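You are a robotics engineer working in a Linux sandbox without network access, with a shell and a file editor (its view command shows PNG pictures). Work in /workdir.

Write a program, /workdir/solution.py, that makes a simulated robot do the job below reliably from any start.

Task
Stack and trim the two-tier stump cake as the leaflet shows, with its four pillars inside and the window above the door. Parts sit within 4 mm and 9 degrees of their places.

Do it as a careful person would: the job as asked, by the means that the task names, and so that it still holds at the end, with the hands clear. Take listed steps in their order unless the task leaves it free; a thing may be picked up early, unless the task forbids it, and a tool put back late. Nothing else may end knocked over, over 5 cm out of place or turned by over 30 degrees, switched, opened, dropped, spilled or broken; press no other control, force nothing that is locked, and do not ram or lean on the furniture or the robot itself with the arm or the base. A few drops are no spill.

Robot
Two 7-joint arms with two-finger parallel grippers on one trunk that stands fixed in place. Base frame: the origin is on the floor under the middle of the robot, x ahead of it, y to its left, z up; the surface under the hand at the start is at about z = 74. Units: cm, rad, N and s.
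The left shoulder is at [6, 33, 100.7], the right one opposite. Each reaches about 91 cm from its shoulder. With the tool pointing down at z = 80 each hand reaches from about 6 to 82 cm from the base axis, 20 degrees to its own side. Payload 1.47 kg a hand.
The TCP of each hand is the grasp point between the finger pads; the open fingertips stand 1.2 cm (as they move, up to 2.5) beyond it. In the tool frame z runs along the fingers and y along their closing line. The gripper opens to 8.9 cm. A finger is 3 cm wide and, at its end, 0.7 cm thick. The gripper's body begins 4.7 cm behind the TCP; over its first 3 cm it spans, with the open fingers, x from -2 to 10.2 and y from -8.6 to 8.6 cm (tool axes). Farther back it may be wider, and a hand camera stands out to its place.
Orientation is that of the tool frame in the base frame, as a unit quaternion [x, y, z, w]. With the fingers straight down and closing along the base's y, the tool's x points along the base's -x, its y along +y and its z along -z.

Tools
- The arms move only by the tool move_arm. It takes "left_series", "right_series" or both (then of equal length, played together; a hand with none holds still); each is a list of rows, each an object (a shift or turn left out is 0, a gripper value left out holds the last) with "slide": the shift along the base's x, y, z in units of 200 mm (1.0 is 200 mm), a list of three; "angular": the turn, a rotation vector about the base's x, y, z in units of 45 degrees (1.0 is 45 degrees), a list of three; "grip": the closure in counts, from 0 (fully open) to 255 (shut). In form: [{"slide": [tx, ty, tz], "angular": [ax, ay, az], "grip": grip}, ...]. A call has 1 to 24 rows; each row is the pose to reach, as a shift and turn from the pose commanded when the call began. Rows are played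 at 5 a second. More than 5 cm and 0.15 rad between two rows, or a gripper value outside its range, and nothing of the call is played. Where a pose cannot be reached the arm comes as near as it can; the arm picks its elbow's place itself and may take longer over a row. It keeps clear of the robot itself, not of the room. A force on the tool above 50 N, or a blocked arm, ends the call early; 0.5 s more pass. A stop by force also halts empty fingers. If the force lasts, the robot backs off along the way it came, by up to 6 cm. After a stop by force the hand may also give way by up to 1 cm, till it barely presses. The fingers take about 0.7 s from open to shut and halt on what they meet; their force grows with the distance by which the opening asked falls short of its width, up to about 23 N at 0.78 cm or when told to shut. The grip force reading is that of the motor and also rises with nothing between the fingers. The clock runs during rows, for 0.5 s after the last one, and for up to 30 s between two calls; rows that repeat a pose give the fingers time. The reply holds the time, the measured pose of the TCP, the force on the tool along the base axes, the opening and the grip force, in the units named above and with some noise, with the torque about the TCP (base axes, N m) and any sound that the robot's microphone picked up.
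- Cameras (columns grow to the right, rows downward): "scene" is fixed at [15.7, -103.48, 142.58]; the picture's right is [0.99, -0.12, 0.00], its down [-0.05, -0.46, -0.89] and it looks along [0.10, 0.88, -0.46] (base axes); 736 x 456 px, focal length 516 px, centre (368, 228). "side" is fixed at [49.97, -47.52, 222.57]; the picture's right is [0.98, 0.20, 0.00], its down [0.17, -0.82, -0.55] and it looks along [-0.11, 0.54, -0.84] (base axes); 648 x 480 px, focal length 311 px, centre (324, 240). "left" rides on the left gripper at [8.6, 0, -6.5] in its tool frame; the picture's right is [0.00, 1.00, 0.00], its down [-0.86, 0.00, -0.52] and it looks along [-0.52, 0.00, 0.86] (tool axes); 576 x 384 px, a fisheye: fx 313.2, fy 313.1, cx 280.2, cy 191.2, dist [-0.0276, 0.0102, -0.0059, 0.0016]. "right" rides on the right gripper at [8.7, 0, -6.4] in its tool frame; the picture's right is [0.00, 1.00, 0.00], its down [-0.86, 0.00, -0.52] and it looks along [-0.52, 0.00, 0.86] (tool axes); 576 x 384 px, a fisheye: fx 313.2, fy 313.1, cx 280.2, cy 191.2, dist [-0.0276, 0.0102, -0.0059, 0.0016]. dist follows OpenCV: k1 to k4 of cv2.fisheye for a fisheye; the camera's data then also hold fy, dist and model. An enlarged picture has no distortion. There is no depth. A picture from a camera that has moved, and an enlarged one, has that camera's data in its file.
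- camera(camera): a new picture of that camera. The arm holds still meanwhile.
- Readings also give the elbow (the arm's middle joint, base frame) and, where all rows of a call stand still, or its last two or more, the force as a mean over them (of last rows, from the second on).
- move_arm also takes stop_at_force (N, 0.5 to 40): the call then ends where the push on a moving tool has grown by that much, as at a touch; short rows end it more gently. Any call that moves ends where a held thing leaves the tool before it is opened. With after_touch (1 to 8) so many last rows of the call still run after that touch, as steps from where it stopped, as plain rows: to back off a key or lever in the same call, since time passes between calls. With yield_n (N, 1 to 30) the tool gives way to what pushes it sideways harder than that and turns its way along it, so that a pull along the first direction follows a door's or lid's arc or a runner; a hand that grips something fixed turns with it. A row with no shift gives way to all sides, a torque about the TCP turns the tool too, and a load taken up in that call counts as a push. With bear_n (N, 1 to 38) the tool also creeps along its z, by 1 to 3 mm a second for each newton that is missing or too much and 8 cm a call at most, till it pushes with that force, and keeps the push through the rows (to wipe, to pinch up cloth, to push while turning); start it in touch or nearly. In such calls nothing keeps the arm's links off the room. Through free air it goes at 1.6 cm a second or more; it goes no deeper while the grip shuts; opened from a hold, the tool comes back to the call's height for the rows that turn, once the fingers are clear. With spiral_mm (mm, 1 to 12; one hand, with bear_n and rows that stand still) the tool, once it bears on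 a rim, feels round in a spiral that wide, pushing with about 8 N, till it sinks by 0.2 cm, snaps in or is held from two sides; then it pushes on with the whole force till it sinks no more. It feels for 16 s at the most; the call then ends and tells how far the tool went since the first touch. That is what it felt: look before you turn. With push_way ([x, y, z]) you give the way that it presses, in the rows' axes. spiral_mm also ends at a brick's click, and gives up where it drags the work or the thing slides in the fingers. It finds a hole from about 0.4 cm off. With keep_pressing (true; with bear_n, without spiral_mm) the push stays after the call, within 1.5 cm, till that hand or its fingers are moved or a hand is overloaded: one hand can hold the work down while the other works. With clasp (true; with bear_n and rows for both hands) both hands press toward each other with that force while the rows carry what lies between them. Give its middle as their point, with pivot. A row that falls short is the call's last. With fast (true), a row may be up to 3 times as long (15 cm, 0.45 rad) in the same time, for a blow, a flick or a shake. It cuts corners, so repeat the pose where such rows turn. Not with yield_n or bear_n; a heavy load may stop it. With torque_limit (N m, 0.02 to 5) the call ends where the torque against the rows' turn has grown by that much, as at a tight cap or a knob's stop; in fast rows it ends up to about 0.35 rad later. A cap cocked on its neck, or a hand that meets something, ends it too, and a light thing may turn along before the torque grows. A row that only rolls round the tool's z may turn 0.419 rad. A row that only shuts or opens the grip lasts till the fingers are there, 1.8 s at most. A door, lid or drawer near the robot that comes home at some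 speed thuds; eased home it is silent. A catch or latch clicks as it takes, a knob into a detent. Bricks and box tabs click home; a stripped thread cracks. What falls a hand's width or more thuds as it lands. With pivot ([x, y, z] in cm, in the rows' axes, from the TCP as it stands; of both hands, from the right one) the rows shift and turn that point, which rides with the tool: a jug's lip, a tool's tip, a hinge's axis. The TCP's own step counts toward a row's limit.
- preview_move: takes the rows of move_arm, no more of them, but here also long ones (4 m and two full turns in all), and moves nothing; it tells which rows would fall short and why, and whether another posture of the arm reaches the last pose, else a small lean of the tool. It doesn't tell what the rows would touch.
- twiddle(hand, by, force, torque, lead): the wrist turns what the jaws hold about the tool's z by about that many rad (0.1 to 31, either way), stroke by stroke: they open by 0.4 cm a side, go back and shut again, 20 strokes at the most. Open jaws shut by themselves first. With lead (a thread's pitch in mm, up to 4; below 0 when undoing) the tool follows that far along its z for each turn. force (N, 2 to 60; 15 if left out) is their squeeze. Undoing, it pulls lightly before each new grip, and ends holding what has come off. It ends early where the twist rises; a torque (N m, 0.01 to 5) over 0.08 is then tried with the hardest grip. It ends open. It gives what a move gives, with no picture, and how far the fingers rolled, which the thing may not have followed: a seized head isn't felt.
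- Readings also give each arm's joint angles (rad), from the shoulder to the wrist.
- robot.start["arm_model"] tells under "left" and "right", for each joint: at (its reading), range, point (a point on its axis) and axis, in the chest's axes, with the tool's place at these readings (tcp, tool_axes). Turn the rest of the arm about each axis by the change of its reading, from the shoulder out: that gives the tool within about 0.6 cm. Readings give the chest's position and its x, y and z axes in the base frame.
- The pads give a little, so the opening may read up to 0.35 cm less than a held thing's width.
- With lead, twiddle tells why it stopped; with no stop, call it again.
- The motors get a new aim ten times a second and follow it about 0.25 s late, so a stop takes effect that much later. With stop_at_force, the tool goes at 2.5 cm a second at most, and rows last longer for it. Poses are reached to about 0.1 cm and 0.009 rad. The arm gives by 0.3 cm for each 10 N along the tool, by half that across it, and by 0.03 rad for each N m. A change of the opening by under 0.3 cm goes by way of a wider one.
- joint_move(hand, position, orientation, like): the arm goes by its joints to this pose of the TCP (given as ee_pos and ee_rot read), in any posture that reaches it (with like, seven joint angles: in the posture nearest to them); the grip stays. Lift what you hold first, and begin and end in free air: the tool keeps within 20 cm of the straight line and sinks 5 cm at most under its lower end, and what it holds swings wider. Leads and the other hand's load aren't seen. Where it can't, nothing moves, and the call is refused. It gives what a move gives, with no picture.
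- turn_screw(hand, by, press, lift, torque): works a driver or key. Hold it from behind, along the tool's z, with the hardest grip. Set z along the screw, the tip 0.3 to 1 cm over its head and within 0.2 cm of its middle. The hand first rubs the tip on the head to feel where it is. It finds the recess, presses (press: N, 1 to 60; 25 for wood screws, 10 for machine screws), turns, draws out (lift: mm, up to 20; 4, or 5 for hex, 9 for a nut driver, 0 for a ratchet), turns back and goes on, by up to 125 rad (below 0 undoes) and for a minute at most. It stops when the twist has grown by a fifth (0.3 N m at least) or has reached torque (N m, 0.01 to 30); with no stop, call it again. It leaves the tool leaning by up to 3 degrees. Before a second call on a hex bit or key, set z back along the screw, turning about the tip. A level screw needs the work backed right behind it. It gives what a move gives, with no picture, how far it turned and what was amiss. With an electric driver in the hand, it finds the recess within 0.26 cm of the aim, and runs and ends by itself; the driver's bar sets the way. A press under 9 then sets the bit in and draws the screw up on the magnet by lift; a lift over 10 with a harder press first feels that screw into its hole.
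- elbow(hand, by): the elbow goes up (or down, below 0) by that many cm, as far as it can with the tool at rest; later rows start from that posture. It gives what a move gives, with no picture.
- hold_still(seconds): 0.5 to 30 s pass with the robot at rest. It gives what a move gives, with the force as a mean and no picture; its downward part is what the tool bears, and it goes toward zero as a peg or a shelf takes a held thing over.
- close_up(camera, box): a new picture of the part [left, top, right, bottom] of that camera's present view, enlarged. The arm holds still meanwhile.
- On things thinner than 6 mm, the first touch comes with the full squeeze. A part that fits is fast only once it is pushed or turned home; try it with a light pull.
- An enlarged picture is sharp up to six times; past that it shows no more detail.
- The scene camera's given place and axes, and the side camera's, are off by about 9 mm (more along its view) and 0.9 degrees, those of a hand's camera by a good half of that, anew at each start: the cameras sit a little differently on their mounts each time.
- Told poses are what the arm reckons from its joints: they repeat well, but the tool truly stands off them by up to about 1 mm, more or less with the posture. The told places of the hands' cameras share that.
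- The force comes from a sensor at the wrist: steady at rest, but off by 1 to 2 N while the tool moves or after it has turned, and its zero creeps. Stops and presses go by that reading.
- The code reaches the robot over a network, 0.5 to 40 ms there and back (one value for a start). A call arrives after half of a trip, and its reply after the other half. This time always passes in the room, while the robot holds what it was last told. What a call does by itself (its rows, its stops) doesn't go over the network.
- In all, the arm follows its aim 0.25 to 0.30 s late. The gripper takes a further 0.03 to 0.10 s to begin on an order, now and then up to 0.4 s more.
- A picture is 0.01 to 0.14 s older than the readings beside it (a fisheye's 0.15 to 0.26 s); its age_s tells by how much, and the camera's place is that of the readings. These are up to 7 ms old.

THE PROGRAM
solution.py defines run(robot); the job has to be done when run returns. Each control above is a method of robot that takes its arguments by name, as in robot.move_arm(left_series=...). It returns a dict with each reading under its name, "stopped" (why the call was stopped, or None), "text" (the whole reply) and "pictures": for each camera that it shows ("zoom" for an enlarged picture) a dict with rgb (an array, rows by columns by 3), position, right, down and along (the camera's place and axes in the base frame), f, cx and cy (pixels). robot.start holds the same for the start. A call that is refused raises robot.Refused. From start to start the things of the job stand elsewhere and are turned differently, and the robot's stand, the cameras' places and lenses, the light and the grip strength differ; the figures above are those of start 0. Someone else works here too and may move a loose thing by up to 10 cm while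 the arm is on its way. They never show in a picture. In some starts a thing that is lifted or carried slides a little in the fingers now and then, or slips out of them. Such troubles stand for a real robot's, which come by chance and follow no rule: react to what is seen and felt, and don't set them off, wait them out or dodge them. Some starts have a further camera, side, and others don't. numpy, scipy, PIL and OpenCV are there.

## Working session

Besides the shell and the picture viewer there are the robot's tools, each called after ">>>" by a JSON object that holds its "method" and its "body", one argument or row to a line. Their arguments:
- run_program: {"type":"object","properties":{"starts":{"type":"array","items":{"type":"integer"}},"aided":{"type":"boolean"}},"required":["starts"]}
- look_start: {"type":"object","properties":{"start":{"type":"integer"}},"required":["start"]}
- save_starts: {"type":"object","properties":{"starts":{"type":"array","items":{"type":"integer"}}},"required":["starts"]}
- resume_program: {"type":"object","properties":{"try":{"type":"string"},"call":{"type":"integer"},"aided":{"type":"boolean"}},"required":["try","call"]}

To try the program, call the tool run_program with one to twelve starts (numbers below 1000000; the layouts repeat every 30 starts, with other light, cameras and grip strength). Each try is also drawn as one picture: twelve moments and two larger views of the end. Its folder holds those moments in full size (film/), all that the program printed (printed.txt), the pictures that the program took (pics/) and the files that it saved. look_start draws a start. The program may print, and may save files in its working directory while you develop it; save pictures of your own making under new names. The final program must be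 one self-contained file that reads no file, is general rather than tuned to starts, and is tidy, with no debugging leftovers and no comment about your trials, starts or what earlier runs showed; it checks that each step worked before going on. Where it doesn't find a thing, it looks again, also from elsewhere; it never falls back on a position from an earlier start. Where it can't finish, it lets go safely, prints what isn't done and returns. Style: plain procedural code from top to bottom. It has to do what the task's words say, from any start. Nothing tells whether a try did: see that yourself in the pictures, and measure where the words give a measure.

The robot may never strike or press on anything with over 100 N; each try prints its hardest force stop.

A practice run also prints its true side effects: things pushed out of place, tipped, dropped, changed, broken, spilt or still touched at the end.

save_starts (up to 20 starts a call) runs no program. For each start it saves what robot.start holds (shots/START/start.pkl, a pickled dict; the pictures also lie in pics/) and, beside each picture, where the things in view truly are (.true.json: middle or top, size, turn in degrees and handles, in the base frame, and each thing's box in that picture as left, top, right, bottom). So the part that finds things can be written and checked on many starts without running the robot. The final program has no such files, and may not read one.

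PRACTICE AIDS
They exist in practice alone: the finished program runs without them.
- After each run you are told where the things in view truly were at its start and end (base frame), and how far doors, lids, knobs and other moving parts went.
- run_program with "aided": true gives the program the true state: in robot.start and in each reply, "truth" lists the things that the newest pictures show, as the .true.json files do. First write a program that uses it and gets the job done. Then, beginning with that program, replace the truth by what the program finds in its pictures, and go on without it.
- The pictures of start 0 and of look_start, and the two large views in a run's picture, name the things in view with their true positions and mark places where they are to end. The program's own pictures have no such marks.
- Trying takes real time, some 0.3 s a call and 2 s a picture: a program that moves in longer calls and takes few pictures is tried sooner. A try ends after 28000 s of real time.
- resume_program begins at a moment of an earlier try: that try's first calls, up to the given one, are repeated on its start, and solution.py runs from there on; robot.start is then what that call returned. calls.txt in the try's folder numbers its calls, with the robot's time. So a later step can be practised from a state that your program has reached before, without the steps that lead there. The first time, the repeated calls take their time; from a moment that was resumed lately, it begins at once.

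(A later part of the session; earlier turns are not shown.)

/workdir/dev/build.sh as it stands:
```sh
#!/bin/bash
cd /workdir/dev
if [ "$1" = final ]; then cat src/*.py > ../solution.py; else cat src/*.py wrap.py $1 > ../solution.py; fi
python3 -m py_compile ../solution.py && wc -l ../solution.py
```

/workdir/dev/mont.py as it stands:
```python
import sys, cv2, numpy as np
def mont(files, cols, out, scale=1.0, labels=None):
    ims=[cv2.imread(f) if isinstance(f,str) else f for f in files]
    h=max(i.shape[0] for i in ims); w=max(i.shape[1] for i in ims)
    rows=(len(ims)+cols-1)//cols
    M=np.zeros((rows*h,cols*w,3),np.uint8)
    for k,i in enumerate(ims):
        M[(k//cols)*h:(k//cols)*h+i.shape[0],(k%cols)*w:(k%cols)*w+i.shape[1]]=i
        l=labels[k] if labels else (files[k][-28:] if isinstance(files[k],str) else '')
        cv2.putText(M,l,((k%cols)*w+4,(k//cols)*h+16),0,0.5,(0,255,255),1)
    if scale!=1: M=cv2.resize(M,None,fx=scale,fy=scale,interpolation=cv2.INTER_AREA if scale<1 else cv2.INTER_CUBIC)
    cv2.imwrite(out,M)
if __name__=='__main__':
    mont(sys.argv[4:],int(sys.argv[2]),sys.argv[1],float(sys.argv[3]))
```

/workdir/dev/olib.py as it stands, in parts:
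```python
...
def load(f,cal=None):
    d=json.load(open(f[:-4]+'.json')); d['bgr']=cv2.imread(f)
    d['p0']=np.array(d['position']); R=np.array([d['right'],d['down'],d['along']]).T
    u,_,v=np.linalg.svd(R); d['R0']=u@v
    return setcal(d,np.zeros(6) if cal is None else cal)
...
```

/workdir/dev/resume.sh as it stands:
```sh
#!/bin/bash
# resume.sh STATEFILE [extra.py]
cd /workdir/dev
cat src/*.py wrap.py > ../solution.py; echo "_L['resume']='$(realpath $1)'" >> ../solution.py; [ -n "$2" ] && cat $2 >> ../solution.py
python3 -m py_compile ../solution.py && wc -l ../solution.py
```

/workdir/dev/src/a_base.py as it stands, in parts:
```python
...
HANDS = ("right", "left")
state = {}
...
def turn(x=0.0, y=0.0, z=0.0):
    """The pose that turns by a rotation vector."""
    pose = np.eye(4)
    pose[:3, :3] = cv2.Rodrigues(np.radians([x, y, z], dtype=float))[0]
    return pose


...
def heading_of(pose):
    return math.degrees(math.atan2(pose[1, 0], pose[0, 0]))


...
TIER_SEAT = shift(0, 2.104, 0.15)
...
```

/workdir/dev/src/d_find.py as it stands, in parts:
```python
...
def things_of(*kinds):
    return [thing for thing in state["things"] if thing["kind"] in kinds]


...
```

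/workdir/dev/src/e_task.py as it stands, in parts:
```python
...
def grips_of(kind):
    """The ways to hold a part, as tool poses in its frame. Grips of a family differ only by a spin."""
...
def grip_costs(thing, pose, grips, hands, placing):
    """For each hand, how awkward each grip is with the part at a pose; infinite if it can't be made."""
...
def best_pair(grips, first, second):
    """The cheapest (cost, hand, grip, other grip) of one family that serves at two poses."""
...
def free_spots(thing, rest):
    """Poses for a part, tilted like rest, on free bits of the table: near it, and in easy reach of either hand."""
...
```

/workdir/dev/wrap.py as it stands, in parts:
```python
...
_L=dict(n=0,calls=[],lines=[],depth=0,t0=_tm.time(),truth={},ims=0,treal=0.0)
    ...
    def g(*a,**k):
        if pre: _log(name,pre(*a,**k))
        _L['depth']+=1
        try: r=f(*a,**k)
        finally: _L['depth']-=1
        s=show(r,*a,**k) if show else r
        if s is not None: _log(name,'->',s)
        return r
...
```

```bash
cd /workdir; cat dev/t50.py; cat dev/dl.py; head -20 runs/044_start50/log.txt | cut -c1-160
```

```text
from dl import *
import sys
f,kind,idx=sys.argv[1],sys.argv[2],int(sys.argv[3])
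step,n0,s=pickle.load(open(f,'rb')); state.update(s)
th=things_of(kind)[idx]
for t in state['things']:
    if t['pose'] is not None: print(t['kind'],t['pose'][:3,3].round(1),round(heading_of(t['pose'])),t['rough'],t['done'])
if len(sys.argv)>4:
    x,y,z,h=map(float,sys.argv[4].split(',')); th['pose']=shift(x,y,z)@turn(z=h); th['rough']=False
G=grips_of(kind)
c=grip_costs(th,th['pose'],G,HANDS,False)
unsure = [other for other in state["things"] if other["kind"] == "board" or other["rough"]]
below, firm = split_at(obstacles(th, *unsure), corners_of(th["shape"], th['pose'])[:, 2].min())
for k,g in enumerate(G):
    tool=th['pose']@g['tool']; lean=180-tilt_of(tool)
    if lean>75: continue
    opened=hand_skin(g['opening'])
    pts=np.vstack([apply(tool,hand_skin(g['pressed'])),apply(tool,opened)])
    st=[tool@shift(g['lead'],0,-b) for b in(0,3.5,7)]+[shift(z=6)@tool]
    allp=np.vstack([pts]+[apply(x,opened) for x in st])
    fl=clearance(pts,below,enough=1)
    if fl<-.12: continue
    print(k,g['width'],'h%.0f lean %.0f z[%.2f %.2f] floor %.2f gap %.2f'%(heading_of(tool)+180,lean,tool[0,2],tool[1,2],fl,clearance(allp,firm,enough=2)),c['left'][k].round(1),c['right'][k].round(1),postures('right',[tool,st[2],st[3]])[1],postures('left',[tool,st[2],st[3]])[1])
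"""offline helpers: loads the src pieces into this namespace"""
import glob,json,pickle,os,sys,time
_d=os.path.dirname(os.path.abspath(__file__))
for _f in sorted(glob.glob(_d+'/src/*.py')): exec(compile(open(_f).read(),_f,'exec'))
from mont import mont
np.set_printoptions(precision=3,suppress=True,linewidth=160)
def reset():
    state.update({'bias':{h:np.zeros(7) for h in HANDS},'mount':{h:np.eye(4) for h in HANDS},'table':74.0,'table tint':{},'fisheye':{}})
def load_start(n):
    reset(); s=pickle.load(open(f'/workdir/shots/{n}/start.pkl','rb')); out={}
    state['readings']=dict(s); state['arm']={h:read_arm(s,h) for h in HANDS}
    for h in HANDS:
        out[h]=read_picture(h,s['pictures'][h]); state['table tint'][h]=table_tint(out[h])
    return s,out
def load_png(f,hand,opening=8.88):
    d=json.load(open(f[:-4]+'.json')); d['rgb']=cv2.imread(f)[...,::-1]
    p=read_picture(hand,d,np.eye(4),opening); return read_picture(hand,d,p['told']@inv(LENS),opening)
def draw(pic,shape,pose,others=(),im=None,reach=0.12):
    im=np.ascontiguousarray(pic['rgb'][...,::-1].clip(0,255).astype(np.uint8)) if im is None else im
    e=find_edges(pic,shape,pose,list(others),reach)
    if e:
        w=apply(pose,e['points'])
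        for u,r,k in zip(project(pic,w),misfit(e,w),e['worth']):
            cv2.circle(im,tuple(np.round(u*4).astype(int)),6 if pic['dist'] is None else 2,(0,255,0) if abs(r)<.07 and k>.12 else (255,0,255),-1,cv2.LINE_AA,2)
    return im

def load_fits(run):
    """recorded fit inputs of a run, with their pictures"""
    run=sorted(glob.glob('/workdir/runs/%s*'%run))[0]
    calls,start=pickle.load(open(run+'/calls.pkl','rb'))
    files=dict(zip([k+1 for k,c in enumerate(calls) if c[0] in('camera','close_up') and not isinstance(c[2],tuple)],sorted((f for f in glob.glob(run+'/pics/*.png') if '/000_' not in f),key=lambda f:int(os.path.basename(f).split('_')[0]))))
    fits=pickle.load(open(run+('/fits.pkl' if os.path.exists(run+'/fits.pkl') else '/replay/fits.pkl'),'rb'))
    for f in fits:
        for p in f['pics']: p['file']=files.get(p['n'])
    return fits
def wake(f):
    state['table tint']=f['tint']
    for p in f['pics']:
        p['rgb']=cv2.GaussianBlur(np.asarray(cv2.imread(p['file'])[...,::-1],np.float32),(0,0),0.6 if p['dist'] is not None else 1.0)
    f['shape']=SHAPES[f['kind']] if isinstance(f['kind'],str) else f['kind']
    return f
def six(D): return np.r_[D[:3,3].round(2),turn_of(D).round(1)]

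def load_pics(run):
    """all pictures of a run by call number (rgb loaded by pic(n))"""
    run=sorted(glob.glob('/workdir/runs/%s*'%run))[0]
    calls,start=pickle.load(open(run+'/calls.pkl','rb'))
    files=dict(zip([k+1 for k,c in enumerate(calls) if c[0] in('camera','close_up') and not isinstance(c[2],tuple)],sorted((f for f in glob.glob(run+'/pics/*.png') if '/000_' not in f),key=lambda f:int(os.path.basename(f).split('_')[0]))))
    d=pickle.load(open(run+('/pics.pkl' if os.path.exists(run+'/pics.pkl') else '/replay/pics.pkl'),'rb'))
    state.update({'table tint':d['tint'],'mount':d['mount'],'offset':d.get('offset'),'bias':d.get('bias',{h:np.zeros(7) for h in HANDS}),'table':d['table']})
    P={p['n']:p for p in d['pics'] if p['n']}
    def pic(n):
        p=P[n]; p['file']=files[n]
        if 'rgb' not in p: p['rgb']=cv2.GaussianBlur(np.asarray(cv2.imread(p['file'])[...,::-1],np.float32),(0,0),0.6 if p['dist'] is not None else 1.0)
        t=calls[n-1][2].get('truth'); p['truth']=t['things'] if isinstance(t,dict) else t
        return p
    return pic,sorted(P),calls
def wire(p,shape,pose,others=(),gamma=0.7):
    im=cv2.imread(p['file']); im=(255*(im/im.max())**gamma).astype(np.uint8)
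    return draw(p,shape,pose,others,im)
   0   262 fit_part === tier
  10   278    find_tier -> tier [63.7, -20.6, 78.02] h-85.0 t0.0 0.87
  10   278    fit measure_anew [-0.06, 0.13, 0.01, -0.0, 0.4, -0.9] sup 0.82
  10   278  plan_for -> NONE
  10   278  take_stock 
  31   310   find_tier -> cake [57.39, 9.35, 84.22] h-90.5 t0.0 0.68
  31   310   find_tier -> tier [63.78, -20.6, 78.02] h-90.0 t0.0 0.71
  31   310    fit find_rack [0.06, 0.12, -0.0, 0.0, -0.0, 0.5] sup 0.48
  31   310   find_rack -> [62.09, 42.94, 74.02] h-89.5 t0.0
  31   310   find_boards -> [('[48.28, 34.8, 74.02] h90.0 t0.0', [10.2, 10.0]), ('[47.18, -18.7, 74.02] h90.0 t0.0', [24.0, 10.2])]
  31   310   recognise -> door [38.42, 12.31, 75.78] h40.5 t47.1 0.19 n4
  31   310   recognise -> fungus [52.27, -20.04, 75.54] h110.7 t14.5 0.48 n4
  31   310   recognise -> fungus [51.18, -11.03, 75.48] h-81.4 t1.0 0.43 n5
  31   310   recognise -> fungus [38.69, -18.34, 74.69] h-92.7 t2.3 0.32 n5
  31   310   recognise -> upturned [38.64, -18.35, 74.7] h87.2 t178.7 0.26 n5
  31   310   recognise -> upturned [51.16, -11.05, 75.46] h98.9 t179.2 0.31 n4
  31   310   recognise -> upturned [52.29, -20.05, 75.79] h-72.7 t163.6 0.22 n4
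  31   310   recognise -> upturned [41.36, 10.14, 75.0] h-117.7 t157.9 0.17 n4
  31   310   recognise -> upturned [54.47, -5.5, 76.52] h170.6 t160.0 0.14 n2
  31   310   recognise -> toadstool [49.86, 48.1, 74.73] h104.8 t74.2 0.58 n3
```

```bash
cd /workdir/dev; cat > t60.py <<'E'
from dl import *
step,n0,s=pickle.load(open(sys.argv[1],'rb')); state.update(s)
th=things_of('tier')[0]; cake=things_of('cake')[0]
G=grips_of('tier')
t=time.time()
take=grip_costs(th,th['pose'],G,HANDS,False); put=grip_costs(th,cake['pose']@TIER_SEAT,G,HANDS,True)
print({h:np.isfinite(v).sum() for h,v in take.items()},{h:np.isfinite(v).sum() for h,v in put.items()},time.time()-t)
print('take',[(k,round(G[k]['cost'],1),take['right'][k].round(1)) for k in np.flatnonzero(np.isfinite(take['right']))])
print('put',[(k,put['left'][k].round(1)) for k in np.flatnonzero(np.isfinite(put['left']))])
sp=free_spots(th,turn())
print(len(sp))
for p in sp:
    r=grip_costs(th,p,G,HANDS,False)
    print(p[:3,3].round(1),round(heading_of(p)),{h:np.isfinite(v).sum() for h,v in r.items()}, best_pair(G,{'right':take['right']},r)[0], best_pair(G,{'left':r['left']},put)[0])
E
OMP_NUM_THREADS=1 python t60.py /workdir/runs/043_start50/state_0167.pkl
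```

```text
{'right': np.int64(38), 'left': np.int64(1)} {'right': np.int64(22), 'left': np.int64(34)} 0.3433983325958252
take [(np.int64(0), 0.0, np.float64(0.0)), (np.int64(1), 1.5, np.float64(1.7)), (np.int64(2), 1.5, np.float64(1.7)), (np.int64(3), 2.8, np.float64(3.2)), (np.int64(4), 2.8, np.float64(3.2)), (np.int64(5), 0.0, np.float64(0.8)), (np.int64(6), 1.5, np.float64(2.3)), (np.int64(7), 1.5, np.float64(2.7)), (np.int64(8), 2.8, np.float64(3.4)), (np.int64(9), 2.8, np.float64(4.4)), (np.int64(10), 0.0, np.float64(1.2)), (np.int64(11), 1.5, np.float64(2.7)), (np.int64(12), 1.5, np.float64(2.9)), (np.int64(13), 2.8, np.float64(3.8)), (np.int64(14), 2.8, np.float64(4.7)), (np.int64(15), 0.0, np.float64(0.0)), (np.int64(16), 1.5, np.float64(1.7)), (np.int64(17), 1.5, np.float64(1.7)), (np.int64(18), 2.8, np.float64(3.2)), (np.int64(19), 2.8, np.float64(3.2)), (np.int64(20), 0.0, np.float64(0.0)), (np.int64(21), 1.5, np.float64(1.8)), (np.int64(22), 1.5, np.float64(1.7)), (np.int64(23), 2.8, np.float64(4.6)), (np.int64(24), 2.8, np.float64(3.2)), (np.int64(25), 0.0, np.float64(0.0)), (np.int64(26), 1.5, np.float64(2.6)), (np.int64(27), 1.5, np.float64(1.7)), (np.int64(29), 2.8, np.float64(3.2)), (np.int64(30), 0.0, np.float64(0.0)), (np.int64(31), 1.5, np.float64(2.7)), (np.int64(32), 1.5, np.float64(1.7)), (np.int64(34), 2.8, np.float64(3.2)), (np.int64(35), 0.0, np.float64(0.0)), (np.int64(36), 1.5, np.float64(1.9)), (np.int64(37), 1.5, np.float64(1.7)), (np.int64(38), 2.8, np.float64(5.0)), (np.int64(39), 2.8, np.float64(3.2))]
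put [(np.int64(2), np.float64(2.0)), (np.int64(4), np.float64(2.3)), (np.int64(5), np.float64(0.4)), (np.int64(6), np.float64(0.2)), (np.int64(7), np.float64(0.8)), (np.int64(8), np.float64(0.4)), (np.int64(9), np.float64(1.1)), (np.int64(10), np.float64(0.0)), (np.int64(11), np.float64(0.2)), (np.int64(12), np.float64(0.2)), (np.int64(13), np.float64(0.4)), (np.int64(14), np.float64(0.4)), (np.int64(15), np.float64(0.0)), (np.int64(16), np.float64(1.0)), (np.int64(17), np.float64(0.2)), (np.int64(19), np.float64(0.4)), (np.int64(20), np.float64(0.0)), (np.int64(21), np.float64(1.7)), (np.int64(22), np.float64(0.2)), (np.int64(24), np.float64(0.4)), (np.int64(25), np.float64(0.0)), (np.int64(26), np.float64(1.4)), (np.int64(27), np.float64(0.2)), (np.int64(29), np.float64(0.4)), (np.int64(30), np.float64(0.0)), (np.int64(31), np.float64(0.4)), (np.int64(32), np.float64(0.2)), (np.int64(33), np.float64(1.7)), (np.int64(34), np.float64(0.4)), (np.int64(35), np.float64(0.0)), (np.int64(36), np.float64(0.2)), (np.int64(37), np.float64(0.2)), (np.int64(38), np.float64(0.4)), (np.int64(39), np.float64(0.4))]
32
[ 64.4 -33.9  74. ] 0 {'right': np.int64(40), 'left': np.int64(0)} 0.4000366889170582 inf
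[ 64.3 -33.9  74. ] 45 {'right': np.int64(39), 'left': np.int64(0)} 0.4000379222633594 inf
[ 64.3 -34.   74. ] 90 {'right': np.int64(39), 'left': np.int64(0)} 0.40003828704068456 inf
[ 64.3 -34.1  74. ] 135 {'right': np.int64(39), 'left': np.int64(0)} 0.4000368777081102 inf
[ 64.4 -34.1  74. ] 180 {'right': np.int64(40), 'left': np.int64(0)} 0.40003593681214106 inf
[ 64.4 -34.1  74. ] -135 {'right': np.int64(38), 'left': np.int64(0)} 0.4000353449052351 inf
[ 64.4 -34.   74. ] -90 {'right': np.int64(39), 'left': np.int64(0)} 0.40003524722969286 inf
[ 64.4 -33.9  74. ] -45 {'right': np.int64(38), 'left': np.int64(0)} 0.4000357220382117 inf
[ 78.4 -21.9  74. ] 0 {'right': np.int64(6), 'left': np.int64(0)} 5.183613744145745 inf
[ 78.3 -21.9  74. ] 45 {'right': np.int64(9), 'left': np.int64(0)} 5.687857115384678 inf
[ 78.3 -22.   74. ] 90 {'right': np.int64(12), 'left': np.int64(0)} 5.009935501755653 inf
[ 78.3 -22.1  74. ] 135 {'right': np.int64(10), 'left': np.int64(0)} 4.7366339963534205 inf
[ 78.4 -22.1  74. ] 180 {'right': np.int64(6), 'left': np.int64(0)} 4.945102319262068 inf
[ 78.4 -22.1  74. ] -135 {'right': np.int64(9), 'left': np.int64(0)} 5.731391117445588 inf
[ 78.4 -22.   74. ] -90 {'right': np.int64(9), 'left': np.int64(0)} 4.9909529575801175 inf
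[ 78.4 -21.9  74. ] -45 {'right': np.int64(9), 'left': np.int64(0)} 5.5088016179074195 inf
[40.4 48.1 74. ] 0 {'right': np.int64(0), 'left': np.int64(40)} inf 0.0001650150195686065
[40.3 48.1 74. ] 45 {'right': np.int64(0), 'left': np.int64(36)} inf 0.0001660734262447501
[40.3 48.  74. ] 90 {'right': np.int64(0), 'left': np.int64(35)} inf 0.00016853540245505936
[40.3 47.9 74. ] 135 {'right': np.int64(0), 'left': np.int64(36)} inf 0.00016964095113998793
[40.4 47.9 74. ] 180 {'right': np.int64(0), 'left': np.int64(35)} inf 0.00016840771465649598
[40.4 47.9 74. ] -135 {'right': np.int64(0), 'left': np.int64(40)} inf 0.00016653811444948652
[40.4 48.  74. ] -90 {'right': np.int64(0), 'left': np.int64(35)} inf 0.0001652788022887105
[40.4 48.1 74. ] -45 {'right': np.int64(0), 'left': np.int64(36)} inf 0.00016473775734777773
[ 44.4 -39.9  74. ] 0 {'right': np.int64(40), 'left': np.int64(0)} 0.40003606590840907 inf
[ 44.3 -39.9  74. ] 45 {'right': np.int64(35), 'left': np.int64(0)} 0.40003814394523185 inf
[ 44.3 -40.   74. ] 90 {'right': np.int64(37), 'left': np.int64(0)} 0.40003734586912015 inf
[ 44.3 -40.1  74. ] 135 {'right': np.int64(35), 'left': np.int64(0)} 0.4000357361310331 inf
[ 44.4 -40.1  74. ] 180 {'right': np.int64(40), 'left': np.int64(0)} 0.40003468739369497 inf
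[ 44.4 -40.1  74. ] -135 {'right': np.int64(35), 'left': np.int64(0)} 0.40003426670188225 inf
[ 44.4 -40.   74. ] -90 {'right': np.int64(37), 'left': np.int64(0)} 0.40003433539735217 inf
[ 44.4 -39.9  74. ] -45 {'right': np.int64(40), 'left': np.int64(0)} 0.400034913756334 inf
```

```bash
cd /workdir/dev; cat > x_relay.py <<'E'
_gc=grip_costs
def grip_costs(thing,pose,grips,hands,placing):
    r=_gc(thing,pose,grips,hands,placing)
    if thing['kind']=='tier':
        lean=np.array([g['cost']>2 for g in grips])
        for h in r:
            if placing: r[h][lean]=np.inf
            elif pose is thing['pose'] and not thing['moves']: r[h][~lean]=np.inf
    return r
_fp1=fit_part
def fit_part(k,b,s):
    return False if k=='door' else _fp1(k,b,s)
_ts=take_stock
def take_stock():
    _L['ts']=_L.get('ts',0)+1
    assert _L['ts']<3
    _ts()
E
cd /workdir; dev/resume.sh /workdir/runs/043_start50/state_0167.pkl /workdir/dev/x_relay.py
```

```text
1979 ../solution.py
```

>>> {"method": "resume_program", "body": {
  "try": "043_start50",
  "call": 167,
  "aided": true
}}

```text
start 50: the program ran to its end; ended at 403 s after 79 calls; force stops 0; side effects: none; picture: runs/045_start50/film.png
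truly, at the start (base frame, cm): large stump tier middle [57.5, 9.5, 79.1], turned -91.0 degrees; cake pillar middle [64.8, 50.9, 79.1], turned -90.0 degrees; cake pillar middle [64.9, 45.7, 79.1], turned -90.0 degrees; cake pillar middle [64.9, 40.5, 79.1], turned -90.0 degrees; cake pillar middle [64.9, 35.3, 79.1], turned -90.0 degrees; small stump tier middle [63.9, -20.4, 80.6], turned -86.0 degrees; beeswax candle middle [59.2, 46.0, 78.2], turned -90.0 degrees; beeswax candle middle [59.3, 42.0, 78.2], turned -90.0 degrees; beeswax candle middle [59.3, 38.0, 78.2], turned -90.0 degrees; marzipan toadstool middle [50.1, 47.3, 75.0], turned 16.0 degrees; marzipan toadstool middle [71.0, 35.9, 75.0], turned 1.0 degrees; marzipan shelf fungus middle [51.1, -10.9, 75.5], turned -81.0 degrees; marzipan shelf fungus middle [38.6, -18.2, 74.7], turned -92.0 degrees; marzipan shelf fungus middle [52.4, -19.8, 75.5], turned 110.0 degrees; marzipan fairy door middle [39.5, 11.2, 76.6], turned -134.0 degrees; marble door board middle [48.2, 35.0, 74.4], turned -90.0 degrees
truly, at the end (base frame, cm): large stump tier middle [57.5, 9.5, 79.1], turned -91.0 degrees; cake pillar middle [61.6, 11.5, 79.8], turned -136.0 degrees; cake pillar middle [61.6, 7.4, 79.8], turned 178.0 degrees; cake pillar middle [57.4, 11.6, 79.8], turned -162.0 degrees; cake pillar middle [57.4, 7.4, 79.8], turned -149.0 degrees; small stump tier middle [59.4, 9.5, 87.0], turned -89.0 degrees; beeswax candle middle [59.2, 46.0, 78.2], turned -90.0 degrees; beeswax candle middle [59.3, 42.0, 78.2], turned -90.0 degrees; beeswax candle middle [59.3, 38.0, 78.2], turned -90.0 degrees; marzipan toadstool middle [50.1, 47.3, 75.0], turned 16.0 degrees; marzipan toadstool middle [71.0, 35.9, 75.0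], turned 1.0 degrees; marzipan shelf fungus middle [51.1, -10.9, 75.5], turned -81.0 degrees; marzipan shelf fungus middle [38.6, -18.2, 74.7], turned -92.0 degrees; marzipan shelf fungus middle [52.4, -19.8, 75.5], turned 110.0 degrees; marzipan fairy door middle [39.5, 11.2, 76.6], turned -134.0 degrees; marble door board middle [48.2, 35.0, 74.4], turned -90.0 degrees
Not done: door, fungus, fungus, fungus, toadstool, toadstool, candle, candle, candle
calls 79 sim 403 real 116 robot 107 flags 1 ['plan_for -> right fam4 c6.2 final False w8.9 pick [63.35, -2']
```

```bash
cd /workdir; dev/build.sh final; cp solution.py dev/old/final_1720.py; rm -rf dev/old/src_1720; cp -r dev/src dev/old/src_1720; awk 'length>130' solution.py | wc -l; grep -n "print(\|open(\|truth\|import" solution.py
```

```text
1834 ../solution.py
0
8:import itertools
9:import math
11:import cv2
12:import numpy as np
13:from numpy.linalg import inv, norm
14:from scipy import ndimage
15:from scipy.optimize import least_squares
16:from scipy.spatial import ConvexHull
17:from scipy.spatial.transform import Rotation
1822:        print("Nothing is done: the large tier could not be found and measured.")
1834:    print("Not done: " + ", ".join(kind for kind, _, _ in steps) if steps else "The cake is stacked and trimmed.")
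```

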